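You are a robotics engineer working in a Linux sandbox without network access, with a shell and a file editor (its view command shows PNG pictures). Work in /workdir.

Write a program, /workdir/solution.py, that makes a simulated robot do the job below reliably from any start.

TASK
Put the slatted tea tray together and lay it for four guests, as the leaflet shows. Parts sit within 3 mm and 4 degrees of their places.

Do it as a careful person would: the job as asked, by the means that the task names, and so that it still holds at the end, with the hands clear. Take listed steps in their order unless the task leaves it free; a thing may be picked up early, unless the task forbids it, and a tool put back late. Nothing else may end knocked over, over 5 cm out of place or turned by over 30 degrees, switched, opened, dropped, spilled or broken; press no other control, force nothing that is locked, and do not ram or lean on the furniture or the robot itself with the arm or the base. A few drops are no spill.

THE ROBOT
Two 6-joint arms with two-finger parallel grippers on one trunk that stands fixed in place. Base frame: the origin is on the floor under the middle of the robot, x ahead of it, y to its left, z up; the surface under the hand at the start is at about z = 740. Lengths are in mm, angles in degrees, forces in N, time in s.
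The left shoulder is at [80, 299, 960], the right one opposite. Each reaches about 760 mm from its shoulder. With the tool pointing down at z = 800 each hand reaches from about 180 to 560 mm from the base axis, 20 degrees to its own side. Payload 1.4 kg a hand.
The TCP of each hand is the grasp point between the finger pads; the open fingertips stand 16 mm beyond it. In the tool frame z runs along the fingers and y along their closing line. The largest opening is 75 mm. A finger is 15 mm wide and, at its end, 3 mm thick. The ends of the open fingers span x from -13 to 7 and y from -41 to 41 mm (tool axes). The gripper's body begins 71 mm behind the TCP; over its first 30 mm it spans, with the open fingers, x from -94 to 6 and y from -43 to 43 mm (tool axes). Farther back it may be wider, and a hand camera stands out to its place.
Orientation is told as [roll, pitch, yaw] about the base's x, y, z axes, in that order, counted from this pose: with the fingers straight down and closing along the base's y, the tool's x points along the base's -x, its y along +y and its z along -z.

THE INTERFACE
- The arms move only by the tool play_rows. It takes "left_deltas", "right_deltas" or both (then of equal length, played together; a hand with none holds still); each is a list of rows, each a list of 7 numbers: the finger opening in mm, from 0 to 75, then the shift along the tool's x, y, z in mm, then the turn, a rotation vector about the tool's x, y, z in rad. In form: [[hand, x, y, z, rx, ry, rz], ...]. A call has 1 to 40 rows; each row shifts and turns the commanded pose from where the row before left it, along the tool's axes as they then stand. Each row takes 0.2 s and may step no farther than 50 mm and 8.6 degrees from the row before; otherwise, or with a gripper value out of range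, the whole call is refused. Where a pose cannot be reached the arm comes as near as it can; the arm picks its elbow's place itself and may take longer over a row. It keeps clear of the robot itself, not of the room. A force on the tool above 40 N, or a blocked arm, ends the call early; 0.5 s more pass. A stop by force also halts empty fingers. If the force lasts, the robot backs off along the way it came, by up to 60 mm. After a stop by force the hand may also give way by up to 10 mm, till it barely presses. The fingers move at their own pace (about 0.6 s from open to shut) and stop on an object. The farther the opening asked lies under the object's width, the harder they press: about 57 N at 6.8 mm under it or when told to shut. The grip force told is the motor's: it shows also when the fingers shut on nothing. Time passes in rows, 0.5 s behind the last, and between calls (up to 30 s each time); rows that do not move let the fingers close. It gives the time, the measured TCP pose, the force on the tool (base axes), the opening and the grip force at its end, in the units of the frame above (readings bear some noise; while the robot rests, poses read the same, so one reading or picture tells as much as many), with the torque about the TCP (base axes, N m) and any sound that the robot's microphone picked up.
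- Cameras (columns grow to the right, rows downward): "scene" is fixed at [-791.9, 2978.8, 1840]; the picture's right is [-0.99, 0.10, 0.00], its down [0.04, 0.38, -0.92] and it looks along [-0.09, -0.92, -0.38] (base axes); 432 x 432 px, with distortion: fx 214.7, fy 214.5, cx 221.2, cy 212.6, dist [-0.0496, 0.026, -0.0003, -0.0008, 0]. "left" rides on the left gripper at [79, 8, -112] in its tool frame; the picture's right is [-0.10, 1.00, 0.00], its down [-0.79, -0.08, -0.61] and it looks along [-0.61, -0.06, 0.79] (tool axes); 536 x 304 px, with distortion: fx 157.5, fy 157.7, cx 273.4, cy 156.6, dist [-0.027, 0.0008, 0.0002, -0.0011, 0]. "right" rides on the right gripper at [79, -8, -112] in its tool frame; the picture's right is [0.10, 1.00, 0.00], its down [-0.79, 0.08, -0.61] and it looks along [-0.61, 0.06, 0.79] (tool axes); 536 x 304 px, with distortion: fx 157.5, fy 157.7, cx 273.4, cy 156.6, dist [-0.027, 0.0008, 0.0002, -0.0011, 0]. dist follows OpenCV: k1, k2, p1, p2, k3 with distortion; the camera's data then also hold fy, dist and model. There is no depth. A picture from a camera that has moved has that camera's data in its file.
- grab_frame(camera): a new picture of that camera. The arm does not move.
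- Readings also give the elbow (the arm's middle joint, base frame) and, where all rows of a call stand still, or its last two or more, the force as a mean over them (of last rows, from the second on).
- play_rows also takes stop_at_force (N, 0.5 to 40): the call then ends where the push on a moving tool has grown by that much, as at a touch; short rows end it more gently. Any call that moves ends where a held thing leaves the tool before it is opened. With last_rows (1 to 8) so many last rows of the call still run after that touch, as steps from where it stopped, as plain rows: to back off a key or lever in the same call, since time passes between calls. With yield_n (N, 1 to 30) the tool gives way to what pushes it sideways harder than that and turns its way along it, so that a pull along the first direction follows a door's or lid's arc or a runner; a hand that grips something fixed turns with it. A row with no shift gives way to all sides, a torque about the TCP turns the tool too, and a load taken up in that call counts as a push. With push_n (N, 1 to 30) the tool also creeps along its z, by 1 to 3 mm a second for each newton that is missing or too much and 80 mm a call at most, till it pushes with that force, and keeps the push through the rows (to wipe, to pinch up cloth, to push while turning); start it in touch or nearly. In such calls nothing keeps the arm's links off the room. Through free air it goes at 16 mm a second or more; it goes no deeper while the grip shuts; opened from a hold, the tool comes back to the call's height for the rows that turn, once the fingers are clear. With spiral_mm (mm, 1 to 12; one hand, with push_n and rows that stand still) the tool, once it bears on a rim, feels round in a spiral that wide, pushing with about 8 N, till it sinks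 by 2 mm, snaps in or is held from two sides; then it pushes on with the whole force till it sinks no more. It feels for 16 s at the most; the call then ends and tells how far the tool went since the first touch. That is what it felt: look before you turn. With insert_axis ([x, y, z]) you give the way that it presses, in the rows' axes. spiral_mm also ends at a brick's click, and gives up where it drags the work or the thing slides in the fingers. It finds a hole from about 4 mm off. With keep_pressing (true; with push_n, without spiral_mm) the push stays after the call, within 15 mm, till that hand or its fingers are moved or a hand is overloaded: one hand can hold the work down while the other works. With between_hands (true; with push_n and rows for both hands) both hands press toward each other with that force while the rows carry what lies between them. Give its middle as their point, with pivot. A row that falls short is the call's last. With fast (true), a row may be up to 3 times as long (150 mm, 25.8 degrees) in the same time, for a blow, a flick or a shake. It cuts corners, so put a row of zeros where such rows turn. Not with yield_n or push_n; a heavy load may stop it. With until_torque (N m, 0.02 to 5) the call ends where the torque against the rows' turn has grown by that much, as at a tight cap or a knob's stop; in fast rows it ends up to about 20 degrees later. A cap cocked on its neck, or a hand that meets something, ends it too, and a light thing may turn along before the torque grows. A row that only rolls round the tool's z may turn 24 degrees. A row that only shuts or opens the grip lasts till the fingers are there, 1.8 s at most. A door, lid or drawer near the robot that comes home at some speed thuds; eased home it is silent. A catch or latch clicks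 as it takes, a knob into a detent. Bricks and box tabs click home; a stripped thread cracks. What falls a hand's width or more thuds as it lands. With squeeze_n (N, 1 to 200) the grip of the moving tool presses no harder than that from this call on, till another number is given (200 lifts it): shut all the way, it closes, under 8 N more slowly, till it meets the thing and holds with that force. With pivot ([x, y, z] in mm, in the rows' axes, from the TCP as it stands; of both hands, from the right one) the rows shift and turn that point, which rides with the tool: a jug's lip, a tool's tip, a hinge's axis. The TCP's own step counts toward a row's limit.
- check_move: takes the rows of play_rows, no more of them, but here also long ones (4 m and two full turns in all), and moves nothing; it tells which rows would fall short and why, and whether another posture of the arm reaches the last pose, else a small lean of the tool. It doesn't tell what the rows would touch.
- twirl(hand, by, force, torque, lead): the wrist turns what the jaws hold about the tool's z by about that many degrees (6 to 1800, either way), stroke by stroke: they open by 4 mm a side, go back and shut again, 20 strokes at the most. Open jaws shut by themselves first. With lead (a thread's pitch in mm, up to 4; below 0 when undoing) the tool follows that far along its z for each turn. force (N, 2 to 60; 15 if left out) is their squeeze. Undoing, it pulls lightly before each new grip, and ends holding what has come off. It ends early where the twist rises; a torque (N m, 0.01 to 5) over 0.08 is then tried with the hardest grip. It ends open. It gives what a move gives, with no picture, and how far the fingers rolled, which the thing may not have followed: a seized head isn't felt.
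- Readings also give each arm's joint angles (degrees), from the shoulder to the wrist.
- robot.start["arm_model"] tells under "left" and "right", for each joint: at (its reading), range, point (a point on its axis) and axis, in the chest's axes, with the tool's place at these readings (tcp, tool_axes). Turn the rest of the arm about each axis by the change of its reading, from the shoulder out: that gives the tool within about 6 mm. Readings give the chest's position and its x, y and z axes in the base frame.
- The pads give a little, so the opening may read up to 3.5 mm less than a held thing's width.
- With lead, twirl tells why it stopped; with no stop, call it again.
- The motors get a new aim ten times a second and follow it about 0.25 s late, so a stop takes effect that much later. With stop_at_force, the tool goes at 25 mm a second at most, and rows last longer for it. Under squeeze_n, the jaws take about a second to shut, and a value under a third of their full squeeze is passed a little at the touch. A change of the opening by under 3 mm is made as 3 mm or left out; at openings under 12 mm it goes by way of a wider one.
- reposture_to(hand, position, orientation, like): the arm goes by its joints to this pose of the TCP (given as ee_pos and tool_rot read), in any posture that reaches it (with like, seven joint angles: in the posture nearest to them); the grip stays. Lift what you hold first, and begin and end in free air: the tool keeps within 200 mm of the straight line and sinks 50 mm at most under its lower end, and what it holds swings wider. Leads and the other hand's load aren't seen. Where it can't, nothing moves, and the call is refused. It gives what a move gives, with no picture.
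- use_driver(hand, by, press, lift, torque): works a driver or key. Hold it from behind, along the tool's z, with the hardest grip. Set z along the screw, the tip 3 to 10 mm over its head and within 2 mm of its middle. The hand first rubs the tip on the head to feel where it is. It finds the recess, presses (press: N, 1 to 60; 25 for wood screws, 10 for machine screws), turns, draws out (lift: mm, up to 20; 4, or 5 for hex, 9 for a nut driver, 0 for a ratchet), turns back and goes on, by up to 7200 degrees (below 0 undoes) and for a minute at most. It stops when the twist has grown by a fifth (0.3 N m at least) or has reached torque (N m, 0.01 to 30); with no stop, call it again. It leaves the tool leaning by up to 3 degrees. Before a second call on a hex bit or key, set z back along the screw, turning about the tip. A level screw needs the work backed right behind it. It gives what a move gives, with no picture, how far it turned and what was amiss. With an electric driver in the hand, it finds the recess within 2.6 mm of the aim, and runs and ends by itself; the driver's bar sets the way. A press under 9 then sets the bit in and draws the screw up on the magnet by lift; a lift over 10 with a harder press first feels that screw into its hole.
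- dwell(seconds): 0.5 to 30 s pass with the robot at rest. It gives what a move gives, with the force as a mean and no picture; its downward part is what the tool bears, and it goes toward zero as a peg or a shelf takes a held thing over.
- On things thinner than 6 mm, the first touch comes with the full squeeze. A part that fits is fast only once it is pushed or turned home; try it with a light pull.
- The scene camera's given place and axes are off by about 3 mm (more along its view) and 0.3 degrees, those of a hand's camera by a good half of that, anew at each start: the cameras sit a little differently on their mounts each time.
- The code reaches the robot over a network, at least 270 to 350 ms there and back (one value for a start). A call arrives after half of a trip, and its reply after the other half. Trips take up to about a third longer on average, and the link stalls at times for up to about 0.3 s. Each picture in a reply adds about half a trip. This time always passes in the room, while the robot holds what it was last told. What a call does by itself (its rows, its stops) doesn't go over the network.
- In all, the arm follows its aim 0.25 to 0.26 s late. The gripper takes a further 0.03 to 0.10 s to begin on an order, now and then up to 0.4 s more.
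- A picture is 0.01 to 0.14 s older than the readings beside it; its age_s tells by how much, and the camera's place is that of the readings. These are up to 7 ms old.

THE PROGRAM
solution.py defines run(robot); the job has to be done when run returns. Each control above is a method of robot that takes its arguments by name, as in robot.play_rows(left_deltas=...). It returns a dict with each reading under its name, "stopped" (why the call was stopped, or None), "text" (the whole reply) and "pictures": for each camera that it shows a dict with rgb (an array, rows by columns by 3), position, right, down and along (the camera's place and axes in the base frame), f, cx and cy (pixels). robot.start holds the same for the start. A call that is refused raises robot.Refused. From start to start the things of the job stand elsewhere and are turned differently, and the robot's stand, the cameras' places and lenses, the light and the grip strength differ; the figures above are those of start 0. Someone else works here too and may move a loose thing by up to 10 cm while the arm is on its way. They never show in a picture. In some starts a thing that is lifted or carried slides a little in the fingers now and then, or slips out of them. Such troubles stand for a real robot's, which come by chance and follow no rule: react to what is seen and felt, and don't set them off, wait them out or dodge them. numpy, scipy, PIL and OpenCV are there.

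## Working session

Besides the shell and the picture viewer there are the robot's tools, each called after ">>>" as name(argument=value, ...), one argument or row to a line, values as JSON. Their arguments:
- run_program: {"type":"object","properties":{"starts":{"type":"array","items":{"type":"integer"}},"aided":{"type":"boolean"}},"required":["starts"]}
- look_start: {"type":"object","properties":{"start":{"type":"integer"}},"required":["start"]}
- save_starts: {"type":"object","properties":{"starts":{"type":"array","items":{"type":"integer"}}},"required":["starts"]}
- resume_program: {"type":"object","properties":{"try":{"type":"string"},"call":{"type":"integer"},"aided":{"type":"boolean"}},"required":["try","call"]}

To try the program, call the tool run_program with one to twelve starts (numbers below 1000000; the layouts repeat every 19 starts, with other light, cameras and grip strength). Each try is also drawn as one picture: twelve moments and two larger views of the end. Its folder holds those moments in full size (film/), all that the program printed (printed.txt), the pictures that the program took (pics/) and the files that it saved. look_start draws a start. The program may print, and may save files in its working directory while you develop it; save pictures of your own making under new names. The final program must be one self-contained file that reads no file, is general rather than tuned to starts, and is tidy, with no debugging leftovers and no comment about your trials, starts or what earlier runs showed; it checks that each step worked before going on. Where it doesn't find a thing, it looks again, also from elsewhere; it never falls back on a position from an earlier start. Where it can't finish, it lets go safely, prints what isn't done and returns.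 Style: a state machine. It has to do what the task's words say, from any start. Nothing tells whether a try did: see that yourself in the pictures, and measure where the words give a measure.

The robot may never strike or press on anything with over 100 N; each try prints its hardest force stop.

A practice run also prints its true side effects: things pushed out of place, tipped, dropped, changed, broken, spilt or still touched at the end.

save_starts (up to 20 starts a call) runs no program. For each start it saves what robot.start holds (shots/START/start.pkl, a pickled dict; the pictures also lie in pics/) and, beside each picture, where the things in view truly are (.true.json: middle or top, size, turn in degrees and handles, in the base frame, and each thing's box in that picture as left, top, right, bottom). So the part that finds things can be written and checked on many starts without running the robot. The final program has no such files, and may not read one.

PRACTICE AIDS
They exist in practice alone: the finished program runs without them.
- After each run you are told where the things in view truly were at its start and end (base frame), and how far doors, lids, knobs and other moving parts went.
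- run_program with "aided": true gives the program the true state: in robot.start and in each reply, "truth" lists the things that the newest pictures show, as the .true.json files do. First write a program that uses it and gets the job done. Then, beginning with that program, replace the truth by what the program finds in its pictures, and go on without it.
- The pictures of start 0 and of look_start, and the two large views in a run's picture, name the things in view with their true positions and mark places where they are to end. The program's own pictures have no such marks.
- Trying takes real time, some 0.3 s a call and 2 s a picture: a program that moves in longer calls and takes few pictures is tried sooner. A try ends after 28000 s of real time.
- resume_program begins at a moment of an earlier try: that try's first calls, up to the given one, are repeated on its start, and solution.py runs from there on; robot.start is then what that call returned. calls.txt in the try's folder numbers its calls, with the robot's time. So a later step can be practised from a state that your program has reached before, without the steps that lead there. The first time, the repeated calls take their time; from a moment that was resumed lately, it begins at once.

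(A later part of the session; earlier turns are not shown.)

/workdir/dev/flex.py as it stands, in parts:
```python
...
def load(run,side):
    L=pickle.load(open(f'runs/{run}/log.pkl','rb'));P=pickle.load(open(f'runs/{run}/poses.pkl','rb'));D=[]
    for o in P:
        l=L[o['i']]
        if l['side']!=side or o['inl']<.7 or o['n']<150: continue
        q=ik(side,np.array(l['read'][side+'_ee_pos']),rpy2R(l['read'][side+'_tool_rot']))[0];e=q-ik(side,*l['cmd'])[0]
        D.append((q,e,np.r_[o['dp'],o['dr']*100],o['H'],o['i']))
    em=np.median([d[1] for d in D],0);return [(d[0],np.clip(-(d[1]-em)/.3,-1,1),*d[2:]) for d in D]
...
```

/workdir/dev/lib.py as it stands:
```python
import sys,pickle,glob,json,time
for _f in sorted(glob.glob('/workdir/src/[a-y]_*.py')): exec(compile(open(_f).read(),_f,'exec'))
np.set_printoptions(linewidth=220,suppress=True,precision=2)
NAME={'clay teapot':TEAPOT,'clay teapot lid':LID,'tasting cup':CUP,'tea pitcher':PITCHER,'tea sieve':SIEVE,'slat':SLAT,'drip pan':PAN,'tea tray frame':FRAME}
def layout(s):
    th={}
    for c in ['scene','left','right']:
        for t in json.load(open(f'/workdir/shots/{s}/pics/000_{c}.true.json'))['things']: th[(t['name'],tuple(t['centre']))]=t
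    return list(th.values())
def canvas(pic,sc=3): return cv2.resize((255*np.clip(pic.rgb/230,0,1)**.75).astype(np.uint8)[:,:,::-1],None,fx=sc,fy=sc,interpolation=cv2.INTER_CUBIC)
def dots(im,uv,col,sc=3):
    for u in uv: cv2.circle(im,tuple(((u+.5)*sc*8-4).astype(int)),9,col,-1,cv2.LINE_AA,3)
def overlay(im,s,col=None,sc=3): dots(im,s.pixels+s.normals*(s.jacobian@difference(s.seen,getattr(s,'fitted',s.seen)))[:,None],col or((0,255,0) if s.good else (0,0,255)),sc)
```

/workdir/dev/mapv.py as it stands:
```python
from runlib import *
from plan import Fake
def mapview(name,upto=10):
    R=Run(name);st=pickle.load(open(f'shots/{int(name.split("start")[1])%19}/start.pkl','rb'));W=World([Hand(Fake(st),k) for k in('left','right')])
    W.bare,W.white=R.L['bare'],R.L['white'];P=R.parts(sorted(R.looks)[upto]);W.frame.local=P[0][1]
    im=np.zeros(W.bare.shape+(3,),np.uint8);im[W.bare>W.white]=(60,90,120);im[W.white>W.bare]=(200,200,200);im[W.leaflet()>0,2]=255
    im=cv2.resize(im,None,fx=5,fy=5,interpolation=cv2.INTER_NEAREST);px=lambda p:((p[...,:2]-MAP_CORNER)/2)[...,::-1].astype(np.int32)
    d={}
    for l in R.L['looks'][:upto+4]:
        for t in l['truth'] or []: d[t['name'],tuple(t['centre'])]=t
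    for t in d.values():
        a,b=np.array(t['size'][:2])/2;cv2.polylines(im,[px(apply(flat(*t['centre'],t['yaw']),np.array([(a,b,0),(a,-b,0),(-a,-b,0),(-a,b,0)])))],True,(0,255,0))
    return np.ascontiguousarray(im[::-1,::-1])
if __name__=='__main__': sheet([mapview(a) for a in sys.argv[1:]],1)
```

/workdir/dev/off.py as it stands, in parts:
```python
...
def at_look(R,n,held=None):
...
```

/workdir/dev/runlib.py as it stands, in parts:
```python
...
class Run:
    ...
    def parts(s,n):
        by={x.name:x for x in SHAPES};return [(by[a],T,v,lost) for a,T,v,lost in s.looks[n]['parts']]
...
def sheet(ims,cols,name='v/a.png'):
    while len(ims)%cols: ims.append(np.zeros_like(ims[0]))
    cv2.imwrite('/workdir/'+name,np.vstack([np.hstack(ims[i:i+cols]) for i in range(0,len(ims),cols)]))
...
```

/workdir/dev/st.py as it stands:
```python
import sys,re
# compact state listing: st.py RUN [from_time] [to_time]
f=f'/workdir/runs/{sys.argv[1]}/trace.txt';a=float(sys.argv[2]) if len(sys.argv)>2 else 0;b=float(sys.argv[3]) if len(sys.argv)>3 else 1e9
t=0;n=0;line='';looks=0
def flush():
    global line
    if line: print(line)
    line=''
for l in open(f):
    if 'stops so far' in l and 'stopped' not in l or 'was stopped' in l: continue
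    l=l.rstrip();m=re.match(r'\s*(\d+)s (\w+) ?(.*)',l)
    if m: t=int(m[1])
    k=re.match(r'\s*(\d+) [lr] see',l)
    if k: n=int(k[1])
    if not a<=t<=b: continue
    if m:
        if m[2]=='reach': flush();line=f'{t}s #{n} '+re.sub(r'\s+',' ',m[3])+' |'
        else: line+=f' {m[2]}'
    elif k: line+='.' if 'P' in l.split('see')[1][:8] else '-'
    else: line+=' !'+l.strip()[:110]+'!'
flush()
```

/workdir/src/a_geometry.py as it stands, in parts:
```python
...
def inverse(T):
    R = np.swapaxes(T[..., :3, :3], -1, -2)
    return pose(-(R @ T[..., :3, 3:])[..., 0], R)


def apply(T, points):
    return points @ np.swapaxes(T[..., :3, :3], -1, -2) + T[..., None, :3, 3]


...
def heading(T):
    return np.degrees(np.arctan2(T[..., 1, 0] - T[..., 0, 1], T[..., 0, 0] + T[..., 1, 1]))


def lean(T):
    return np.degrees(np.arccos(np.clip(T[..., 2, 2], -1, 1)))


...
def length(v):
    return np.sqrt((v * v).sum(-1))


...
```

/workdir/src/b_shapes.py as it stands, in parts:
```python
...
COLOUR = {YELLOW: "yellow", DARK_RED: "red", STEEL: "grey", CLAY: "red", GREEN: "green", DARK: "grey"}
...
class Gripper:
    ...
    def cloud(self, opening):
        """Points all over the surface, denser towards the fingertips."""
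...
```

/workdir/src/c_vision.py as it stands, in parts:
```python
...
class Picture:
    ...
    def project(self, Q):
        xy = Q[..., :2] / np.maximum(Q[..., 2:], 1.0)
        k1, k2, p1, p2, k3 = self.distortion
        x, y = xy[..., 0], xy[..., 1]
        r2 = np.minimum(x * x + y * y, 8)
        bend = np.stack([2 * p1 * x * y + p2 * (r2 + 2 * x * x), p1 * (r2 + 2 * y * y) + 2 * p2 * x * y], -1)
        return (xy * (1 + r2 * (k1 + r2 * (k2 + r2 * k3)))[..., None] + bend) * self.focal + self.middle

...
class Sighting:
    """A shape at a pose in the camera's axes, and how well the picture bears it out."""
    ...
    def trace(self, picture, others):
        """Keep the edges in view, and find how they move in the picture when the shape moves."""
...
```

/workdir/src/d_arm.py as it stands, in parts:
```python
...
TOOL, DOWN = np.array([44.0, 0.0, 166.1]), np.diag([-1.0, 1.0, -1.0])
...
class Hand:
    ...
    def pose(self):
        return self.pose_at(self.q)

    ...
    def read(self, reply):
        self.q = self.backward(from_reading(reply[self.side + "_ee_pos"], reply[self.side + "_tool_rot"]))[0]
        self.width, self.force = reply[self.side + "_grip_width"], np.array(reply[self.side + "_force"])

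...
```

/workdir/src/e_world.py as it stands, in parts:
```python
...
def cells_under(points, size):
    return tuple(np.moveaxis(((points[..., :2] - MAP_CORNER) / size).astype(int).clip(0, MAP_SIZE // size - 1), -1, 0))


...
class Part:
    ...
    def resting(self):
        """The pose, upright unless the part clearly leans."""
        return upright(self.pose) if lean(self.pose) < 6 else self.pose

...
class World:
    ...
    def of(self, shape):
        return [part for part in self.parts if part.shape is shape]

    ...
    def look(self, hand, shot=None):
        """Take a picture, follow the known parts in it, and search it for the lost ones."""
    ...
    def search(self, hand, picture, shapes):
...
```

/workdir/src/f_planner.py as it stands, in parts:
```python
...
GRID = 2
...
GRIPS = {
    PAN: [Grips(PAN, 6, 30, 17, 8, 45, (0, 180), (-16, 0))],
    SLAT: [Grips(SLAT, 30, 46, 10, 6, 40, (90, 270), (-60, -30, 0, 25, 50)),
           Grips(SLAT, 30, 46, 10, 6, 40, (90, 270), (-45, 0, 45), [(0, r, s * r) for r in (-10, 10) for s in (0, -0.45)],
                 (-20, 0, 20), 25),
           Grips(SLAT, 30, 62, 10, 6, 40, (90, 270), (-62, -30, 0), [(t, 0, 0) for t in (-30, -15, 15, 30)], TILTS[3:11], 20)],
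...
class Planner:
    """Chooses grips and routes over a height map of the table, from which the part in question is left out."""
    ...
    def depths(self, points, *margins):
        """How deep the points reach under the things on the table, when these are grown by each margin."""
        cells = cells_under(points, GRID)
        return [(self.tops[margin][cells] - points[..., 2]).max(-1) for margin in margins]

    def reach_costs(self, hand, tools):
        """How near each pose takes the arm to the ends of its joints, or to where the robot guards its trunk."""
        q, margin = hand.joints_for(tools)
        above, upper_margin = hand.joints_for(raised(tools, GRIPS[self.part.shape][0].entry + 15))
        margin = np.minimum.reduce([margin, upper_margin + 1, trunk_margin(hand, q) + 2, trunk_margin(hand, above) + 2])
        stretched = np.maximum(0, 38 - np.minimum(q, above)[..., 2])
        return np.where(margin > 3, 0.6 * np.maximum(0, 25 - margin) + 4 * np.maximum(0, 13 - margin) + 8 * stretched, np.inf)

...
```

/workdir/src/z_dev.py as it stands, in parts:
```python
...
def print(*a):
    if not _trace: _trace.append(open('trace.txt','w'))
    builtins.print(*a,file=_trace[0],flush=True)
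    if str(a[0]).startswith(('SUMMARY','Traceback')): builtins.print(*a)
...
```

View /workdir/v/a.png

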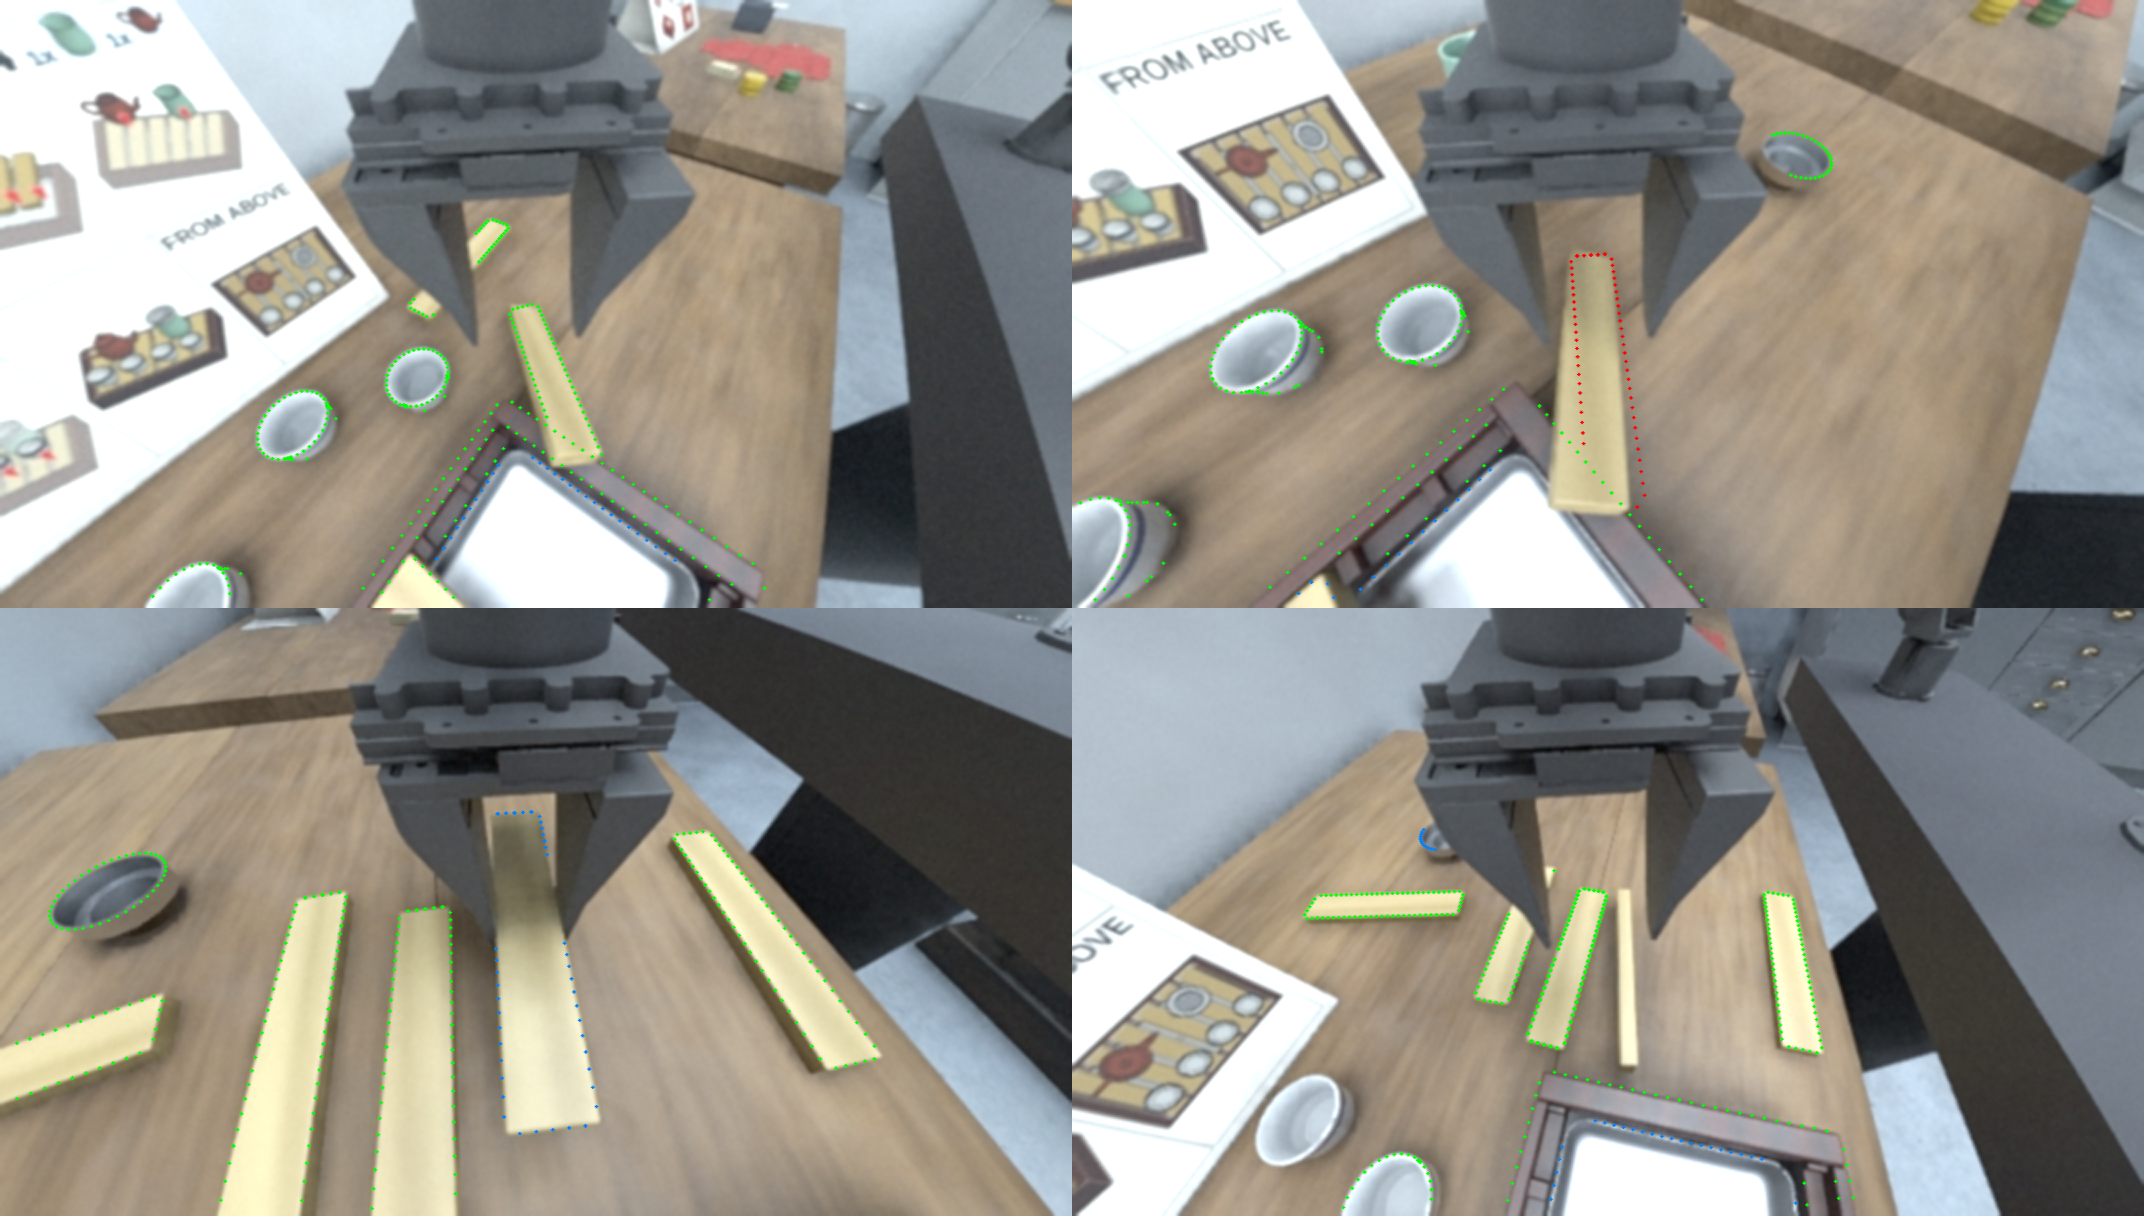

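```bash
cd /workdir && cat > dev/slips.py <<'EOF'
import sys,re,glob,pickle,os
for d in sys.argv[1:]:
  for f in sorted(glob.glob(f'/workdir/runs/{d}*/trace.txt')):
    L=open(f).read().split('\n');goal=state=''
    for i,l in enumerate(L):
        m=re.match(r'\s*(\d+)s (\w+) ?(.*)',l)
        if m:
            state=m[2]
            if state=='reach': goal=re.sub(r' at \[.*?\]','',m[3]).split(' to ')[0];t=m[1]
        if 'TEXT' in l and 'left the tool' in l or 'has left the fingers' in l:
            nxt=[re.search(r'T\[.*',x) for x in L[i:i+6] if ' see ' in x][:1]
            print(f.split('/')[-2],t,goal,state,l.split()[1],re.findall(r'row \d+',l),nxt and nxt[0] and nxt[0][0])
EOF
python3 dev/slips.py 01 02; grep -c . runs/023_start3/trace.txt; python3 - <<'EOF'
import pickle
L=pickle.load(open('/workdir/runs/023_start3/log.pkl','rb'));last=None
for l in L['looks']:
    for t in l['truth'] or []:
        if t['name']=='tea tray frame':
            c=t['centre'][:2]+[t['yaw']]
            if last is None or max(abs(a-b) for a,b in zip(c,last))>1.5: print(l['n'],l['state'],c);last=c
EOF
```

```text
013_start8 314 slat 5 left fam 0 tilt 0 carry 227 ['row 6'] None
013_start8 928 sieve left fam 0 tilt 0 carry 690 ['row 4'] T[431.0, -52.0, 753.0] 107.0 0
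020_start2 569 teapot left fam 1 tilt 54 carry 429 ['row 12'] T[370.0, 731.0, 768.0] -41.0 0
020_start3 613 slat 4 right fam 0 tilt 0 grasp 394 ['row 6'] T[420.0, -274.0, 746.0] -46.0 0
020_start8 391 slat 5 left fam 0 tilt 0 grasp 295 ['row 6'] T[428.0, 107.0, 746.0] -1.0 0
020_start8 550 pitcher left fam 0 tilt 50 grasp 417 ['row 6'] None
023_start12 172 slat 2 left fam 0 tilt 0 carry 121 ['row 6'] T[416.0, 115.0, 746.0] -2.0 0
023_start3 184 slat 2 right fam 0 tilt 0 grasp 122 ['row 5'] T[339.0, -177.0, 746.0] -48.0 0
023_start8 286 slat 5 left fam 0 tilt 0 carry 199 ['row 9'] T[400.0, 173.0, 775.0] 41.0 26
641
0 survey [474.0, 21.0, -135.0]
384 carry [482.0, 26.0, -134.0]
386 set_down [494.0, 36.0, -134.0]
428 feel_in [509.0, 45.0, -133.0]
440 feel_in [511.0, 46.0, -132.0]
451 feel_in [515.0, 49.0, -132.0]
453 feel_in [517.0, 51.0, -131.0]
460 feel_in [512.0, 48.0, -133.0]
463 feel_in [516.0, 51.0, -132.0]
474 feel_in [518.0, 52.0, -132.0]
```

```bash
cd /workdir && python3 dev/st.py 023_start3 | cut -c1-250 | sed -n 10,19p; grep -n " 37[0-9] [lr] see\| 38[0-9] [lr] see\| 42[0-9] [lr] see\| 44[0-9] [lr] see\| 45[0-9] [lr] see" runs/023_start3/trace.txt | cut -c1-190
```

```text
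380s #234 slat 3 left fam 0 at [ 203.4 -213.6 740. ] tilt 30 to slat 3 [479.7 25.4] |. grasp.... carry.. set_down....... feel_in......... check..
485s #300 slat 4 right fam 0 at [ 408.7 -284.8 740. ] tilt 0 to slat 4 [451.5 -2.6] |. grasp.. carry.. set_down....... check..
532s #337 slat 5 right fam 0 at [ 447.9 -420.3 739.9] tilt 10 to slat 5 [422.1 -29.7] |. grasp.. carry.. set_down....... check..
585s #373 slat 6 right fam 0 at [ 197.2 -125.7 740.2] tilt 10 to slat 6 [393.2 -57.7] |. grasp.. carry.. set_down..... feel_in......... feel_in.... feel_in......... feel_in......... feel_in. check....
849s #486 slat 6 right fam 0 at [444.4 -26. 780.1] tilt 0 to slat 6 [440.7 -29. ] |. grasp........ carry.. set_down....... check..
915s #540 pitcher right fam 0 at [ 398. -471.8 739.4] tilt 20 to pitcher [493.9 -23.1] |. grasp........ carry.. set_down....... check..
993s #594 teapot left fam 2 at [793. 292.8 739.7] tilt 58 to table [305. -15.] |.
999s #597 teapot left fam 2 at [793.7 292.9 739.6] tilt 58 to table [605. 285.] |. grasp....-... carry.. set_down..... check..
1062s #645 teapot left fam 0 at [614.4 286. 740.1] tilt 30 to table [575. 255.] |. grasp........ carry.. set_down..... check..
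1125s #693 teapot left fam 0 at [576.5 254.5 740. ] tilt 20 to table [305. -45.] |.
202:    371 r see 11F P1.00   est [ 0.7 -0.  -0.3] yaw -0.1 lean 0.1 TRUE [0.1 0.7 0. ] yaw 0.0 tilt 0 T[432.0, -22.0, 782.0] 45.0 0
203:    373 r see 11F P1.00   est [ 0.7  0.1 -0.4] yaw -0.1 lean 0.1 TRUE [0.1 0.7 0. ] yaw 0.0 tilt 0 T[432.0, -22.0, 782.0] 45.0 0
205:    375 r see  4F P0.95   grasp [-7.2  2.8 57.2 -0.1 -0.4 -0.5] T[209.0, -121.0, 746.0] -52.0 0
207:    377 r see  4F P0.86   grasp [-3.8  1.2 13.6 -0.1 -0.8  0.3] T[209.0, -121.0, 746.0] -52.0 0
208:    379 r see  4F P0.81 ['cup']  grasp [-0.7 -0.7 -1.   0.1  0.1  0.1] T[209.0, -121.0, 746.0] -52.0 0
210:    382 r see  4F P0.89   inhand [ 0.5  0.2  1.8 -0.2 -0.7  0.4]
211:    384 r see 11F P1.00   inhand [-5.9  0.1  1.1 -1.2 29.7 -0.3]
213:    386 r see  8F P0.95 ['slat']  est [ 5.8  2.2 17.1] yaw 0.8 lean 0.1 inhand [-5.1  0.2 -0.4 -1.1 28.8 -0.3]
214:    389 r see  8  P0.91 ['frame']  est [-1.7  1.7 16.7] yaw -1.0 lean 0.6 inhand [-5.3  0.3  0.2 -0.9 29.1 -0.3]
227:    420 r see  8  P0.96 ['frame']  est [-1.4 -0.8 14.9] yaw -0.5 lean 1.0 inhand [-5.3  0.3  0.4 -0.7 28.9 -0.3]
229:    422 r see  8  P1.00 ['frame']  est [-7.7 -0.9 15.4] yaw -1.1 lean 1.9 inhand [-5.1  0.2  0.  -0.7 28.6 -0.3]
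230:    424 r see  8  P1.00 ['frame']  est [-9.3  2.9 27.8] yaw -0.6 lean 1.8 inhand [-5.1  0.2  0.  -0.6 28.8 -0.2]
231:    426 r see  9F P0.95   inhand [-5.1  0.2 -0.1 -0.7 28.8 -0.2]
232:    428 r see  9F P0.82   est [-11.1   1.2   3.5] yaw -1.0 lean 11.9 TRUE [-9.4  1.1  5. ] yaw 0.0 tilt 11 inhand [-5.5  0.2  0.4 -0.6 27.9 -0. ]
238:    440 r see  9F P1.00   est [-4.4  0.2  3.1] yaw -0.8 lean 7.3 TRUE [-3.  -0.1  4. ] yaw -1.0 tilt 8 inhand [-5.3  0.1  1.6 -0.5 22.3  0.1]
239:    443 r see  9F P1.00   est [-3.5  0.3  2.9] yaw -0.6 lean 7.1 TRUE [-2.3  0.5  4. ] yaw -1.0 tilt 7 inhand [-5.2  0.1  1.7 -0.4 21.2  0. ]
240:    446 r see  9F P1.00   est [-0.7 -0.8  6.1] yaw -0.5 lean 6.0 TRUE [-0.2 -0.3  6. ] yaw -1.0 tilt 6 inhand [-5.   0.1  1.9 -0.4 20.4  0. ]
241:    449 r see  9F P1.00   est [-8.5  1.2  6.4] yaw -0.0 lean 8.1 TRUE [-7.9  0.8  7. ] yaw 0.0 tilt 8 inhand [-4.7  0.1  1.8 -0.5 20.  -0. ]
242:    451 r see  9F P1.00   est [-6.8 -0.3  4.1] yaw -1.2 lean 8.2 TRUE [-5.1  0.7  5. ] yaw -1.0 tilt 9 inhand [-4.8  0.1  2.  -0.4 19.1 -0.1]
244:    453 r see  9F P1.00   est [-4.3 -0.6  4.6] yaw -1.9 lean 7.4 TRUE [-2.9 -0.4  4. ] yaw -2.0 tilt 8 inhand [-4.5  0.1  2.2 -0.4 17.7 -0.1]
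245:    455 r see  9F P1.00   est [-2.7  2.1 27.6] yaw -1.5 lean 7.5 TRUE [-2.8  1.  27. ] yaw -2.0 tilt 8 inhand [-4.3  0.2  2.  -0.4 17.8 -0.1]
246:    457 r see 10F P1.00   est [-2.9  1.8 10.9] yaw -0.9 lean 7.1 TRUE [-2.8  1.  10. ] yaw -1.0 tilt 8 inhand [-4.2  0.1  2.  -0.4 17.5 -0.1]
```

```bash
cd /workdir && cat > /tmp/t.py <<'EOF'
import sys;sys.path.insert(0,'/workdir/dev')
from off import *
from mapv import mapview
R=Run('023_start7');n=max(R.looks);W,h,pic=at_look(R,n);W.bare,W.white=R.L['bare'],R.L['white']
for p in W.of(CUP):
  if p.pose[2,3]<750:
    P=Planner(W,p);g=GRIPS[CUP][0];T=p.resting@g.approach;h=W.hands[0];rc=P.reach_costs(h,T);cl=h.gripper.cloud(75);ok=np.flatnonzero(rc<np.inf)
    hit=P.depths(apply(T[ok],cl[cl[:,2]<=-12]),10)[0];tip=P.depths(apply(T[ok],cl[cl[:,2]>-12]),0)[0]
    print(p.pose[:3,3],len(ok))
    for i in np.argsort(hit)[:6]:
        k=ok[i];pts=apply(T[k],cl);d=P.tops[10][cells_under(pts,GRID)]-pts[:,2];j=d.argmax()
        print('  tilt %.0f'%(180-lean(T[k])),'yaw %.0f'%heading(T[k]@pose(R=DOWN)),'reach %.0f'%rc[k],'hit %.0f tip %.0f'%(hit[i],tip[i]),cl[j],pts[j])
sheet([mapview('023_start7')[150:500,200:700]],1)
EOF
python3 /tmp/t.py
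```

```text
[565.75 294.01 739.99] 137
  tilt 61 yaw 60 reach 0 hit -6 tip 148 [  6.5 -40.5  16. ] [604.06 279.36 759.47]
  tilt 30 yaw -120 reach 15 hit -2 tip 147 [-5.  40.5 16. ] [601.41 274.77 759.74]
  tilt 45 yaw 30 reach 0 hit 4 tip -19 [  86.    8. -100.] [444.78 233.41 784.59]
  tilt 50 yaw 45 reach 0 hit 16 tip 143 [ -1.2 -40.5  16. ] [600.89 271.87 764.62]
  tilt 50 yaw 30 reach 0 hit 16 tip -19 [  86.    8. -100.] [444.22 233.08 772.39]
  tilt 54 yaw 45 reach 0 hit 26 tip 142 [ -1.2 -40.5  16. ] [601.18 272.16 765.  ]
[562.83 380.51 739.29] 134
  tilt 38 yaw -30 reach 0 hit -12 tip 43 [-5.  37.5 16. ] [590.83 407.65 765.25]
  tilt 61 yaw -60 reach 0 hit -1 tip 74 [ 6.5 40.5 16. ] [601.12 395.19 758.77]
  tilt 30 yaw -30 reach 0 hit -0 tip 44 [-5.  37.5 16. ] [590.07 408.09 764.04]
  tilt 45 yaw -45 reach 0 hit 5 tip 50 [ 6.5 37.5 16. ] [591.57 404.8  758.08]
  tilt 30 yaw 120 reach 4 hit 12 tip 74 [  6.5 -37.5  16. ] [600.86 389.65 764.79]
  tilt 50 yaw -60 reach 0 hit 17 tip 75 [ 6.5 40.5 16. ] [600.01 397.11 758.02]
```

View /workdir/v/a.png

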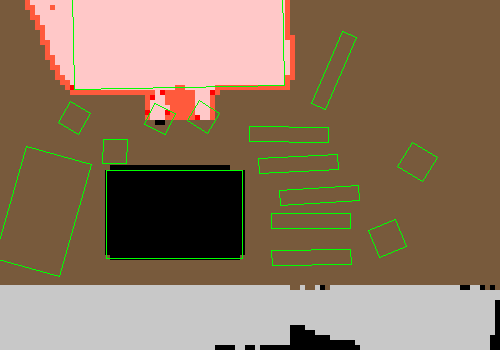

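```bash
cd /workdir && cat > /tmp/t.py <<'EOF'
import sys;sys.path.insert(0,'/workdir/dev')
from off import *
import lib
for name in sorted(glob.glob('/workdir/runs/023_*')):
    R=Run(name.split('/')[-1]);first={}
    for i,(n,l) in enumerate(R.looks.items()):
        first.setdefault(len(l['parts']),(n,l['state']))
    print(name[-8:],[(k,v) for k,v in first.items() if k>12])
R=Run('023_start12');W,h,pic=at_look(R,125)
print([(T[:2,3].round(),lost) for s,T,v,lost in R.parts(125) if s is CUP],[t['centre'] for t in R.looks[125]['truth'] if 'cup' in t['name']])
W.look(h);print([(p.local is not None and p.pose[:2,3].round(),p.lost) for p in W.of(CUP)])
EOF
python3 /tmp/t.py
```

```text
3_start1 [(15, (5, 'survey')), (16, (7, 'survey'))]
_start10 [(14, (5, 'survey')), (15, (7, 'survey')), (16, (9, 'survey'))]
_start11 [(13, (14, 'survey')), (14, (16, 'survey')), (15, (18, 'survey')), (16, (82, 'check'))]
_start12 [(14, (5, 'survey')), (15, (7, 'survey')), (16, (9, 'survey'))]
_start13 [(14, (5, 'survey')), (15, (7, 'survey')), (16, (11, 'survey'))]
_start15 [(14, (7, 'survey')), (15, (27, 'search')), (16, (38, 'search'))]
_start18 [(14, (7, 'survey')), (16, (9, 'survey'))]
3_start3 [(15, (5, 'survey')), (16, (7, 'survey'))]
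3_start6 [(13, (5, 'survey')), (14, (7, 'survey')), (16, (25, 'survey'))]
3_start7 [(13, (5, 'survey')), (14, (7, 'survey')), (15, (9, 'survey')), (16, (89, 'check'))]
3_start8 [(15, (5, 'survey')), (16, (7, 'survey'))]
3_start9 [(15, (9, 'survey')), (16, (668, 'reach'))]
[(array([477., 431.]), False), (array([477., 431.]), False), (array([483., 281.]), False), (array([566., 513.]), False)] [[475.0, 298.0, 756.0], [555.0, 272.0, 756.0]]
[(array([477., 431.]), False), (array([477., 431.]), False), (array([482., 281.]), False), (array([566., 513.]), False)]
```

```bash
cd /workdir && cat > /tmp/t.py <<'EOF'
import sys;sys.path.insert(0,'/workdir/dev')
from off import *
import collections
L=pickle.load(open('/workdir/runs/023_start12/log.pkl','rb'))
for l in L['looks'][:8]: print(l['n'],[(T[:2,3].round().tolist(),int(v),int(lost)) for a,T,v,lost in l['parts'] if a=='cup'])
stat=collections.defaultdict(list);ims=[]
for name in '023_start9 023_start15 023_start7 023_start11 023_start6'.split():
    R=Run(name);ref=[n for n,l in R.looks.items() if l['state']=='survey']
    for n in ref:
        l=R.looks[n];P=R.parts(n);pic=R.pic(n);back=inverse(l['cam'])
        for i,(sh,T,v,lost) in enumerate(P):
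            if not v or sh in(SLAT,FRAME): continue
            s=Sighting(sh,back@T);s.trace(pic,[(a,inverse(back@b)) for j,(a,b,_,_) in enumerate(P) if j!=i])
            d=length(T[:2,3]-l['cam'][:2,3])
            if s.share<0.6 or d>450: continue
            W,h,pic=at_look(R,n);p=min(W.of(sh),key=lambda p:1e9 if p.local is None else length(p.pose[:3,3]-T[:3,3]));p.local=None;p.in_view=False
            W.search(h,pic,(sh,));ok=any(q.local is not None and length(q.pose[:3,3]-T[:3,3])<15 for q in W.of(sh));stat[sh.name].append(ok)
            if not ok and len(ims)<24:
                c=np.clip(pic.project(apply(back@T,np.array([[0,0,sh.height/2]])))[0],30,pic.size-30).astype(int);im=canvas(pic,4);m=cv2.resize(pic.colours[COLOUR[sh.contrast]].astype(np.uint8),None,fx=4,fy=4,interpolation=cv2.INTER_NEAREST)
                cv2.drawContours(im,cv2.findContours(m,cv2.RETR_LIST,cv2.CHAIN_APPROX_NONE)[0],-1,(255,0,255));im=np.ascontiguousarray(im[(c[1]-30)*4:(c[1]+30)*4,(c[0]-30)*4:(c[0]+30)*4][::-1,::-1]);cv2.putText(im,f'{name[9:]}:{n} {d:.0f}',(3,14),0,.5,(0,255,255),1);ims.append(im)
print({k:(sum(v),len(v)) for k,v in stat.items()});sheet(ims,8)
EOF
python3 /tmp/t.py
```

```text
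0 [([461.0, 426.0], 1, 0), ([423.0, 436.0], 1, 0)]
0 [([460.0, 442.0], 0, 0), ([423.0, 451.0], 0, 0), ([470.0, 291.0], 1, 0)]
5 [([469.0, 442.0], 0, 0), ([432.0, 450.0], 0, 0), ([479.0, 291.0], 1, 0)]
7 [([472.0, 442.0], 1, 0), ([467.0, 439.0], 1, 0), ([480.0, 292.0], 1, 0), ([559.0, 527.0], 1, 0)]
9 [([473.0, 441.0], 1, 0), ([470.0, 440.0], 1, 0), ([481.0, 291.0], 1, 0), ([560.0, 525.0], 0, 0)]
11 [([473.0, 440.0], 0, 0), ([471.0, 440.0], 0, 0), ([482.0, 291.0], 0, 0), ([560.0, 525.0], 0, 0)]
14 [([474.0, 437.0], 0, 0), ([472.0, 436.0], 0, 0), ([482.0, 287.0], 0, 0), ([562.0, 520.0], 0, 0)]
16 [([476.0, 431.0], 0, 0), ([474.0, 430.0], 0, 0), ([482.0, 281.0], 0, 0), ([565.0, 513.0], 0, 0)]
{'pitcher': (14, 14), 'sieve': (11, 11), 'cup': (36, 40), 'drip pan': (12, 12), 'teapot': (7, 7), 'lid': (2, 2)}
```

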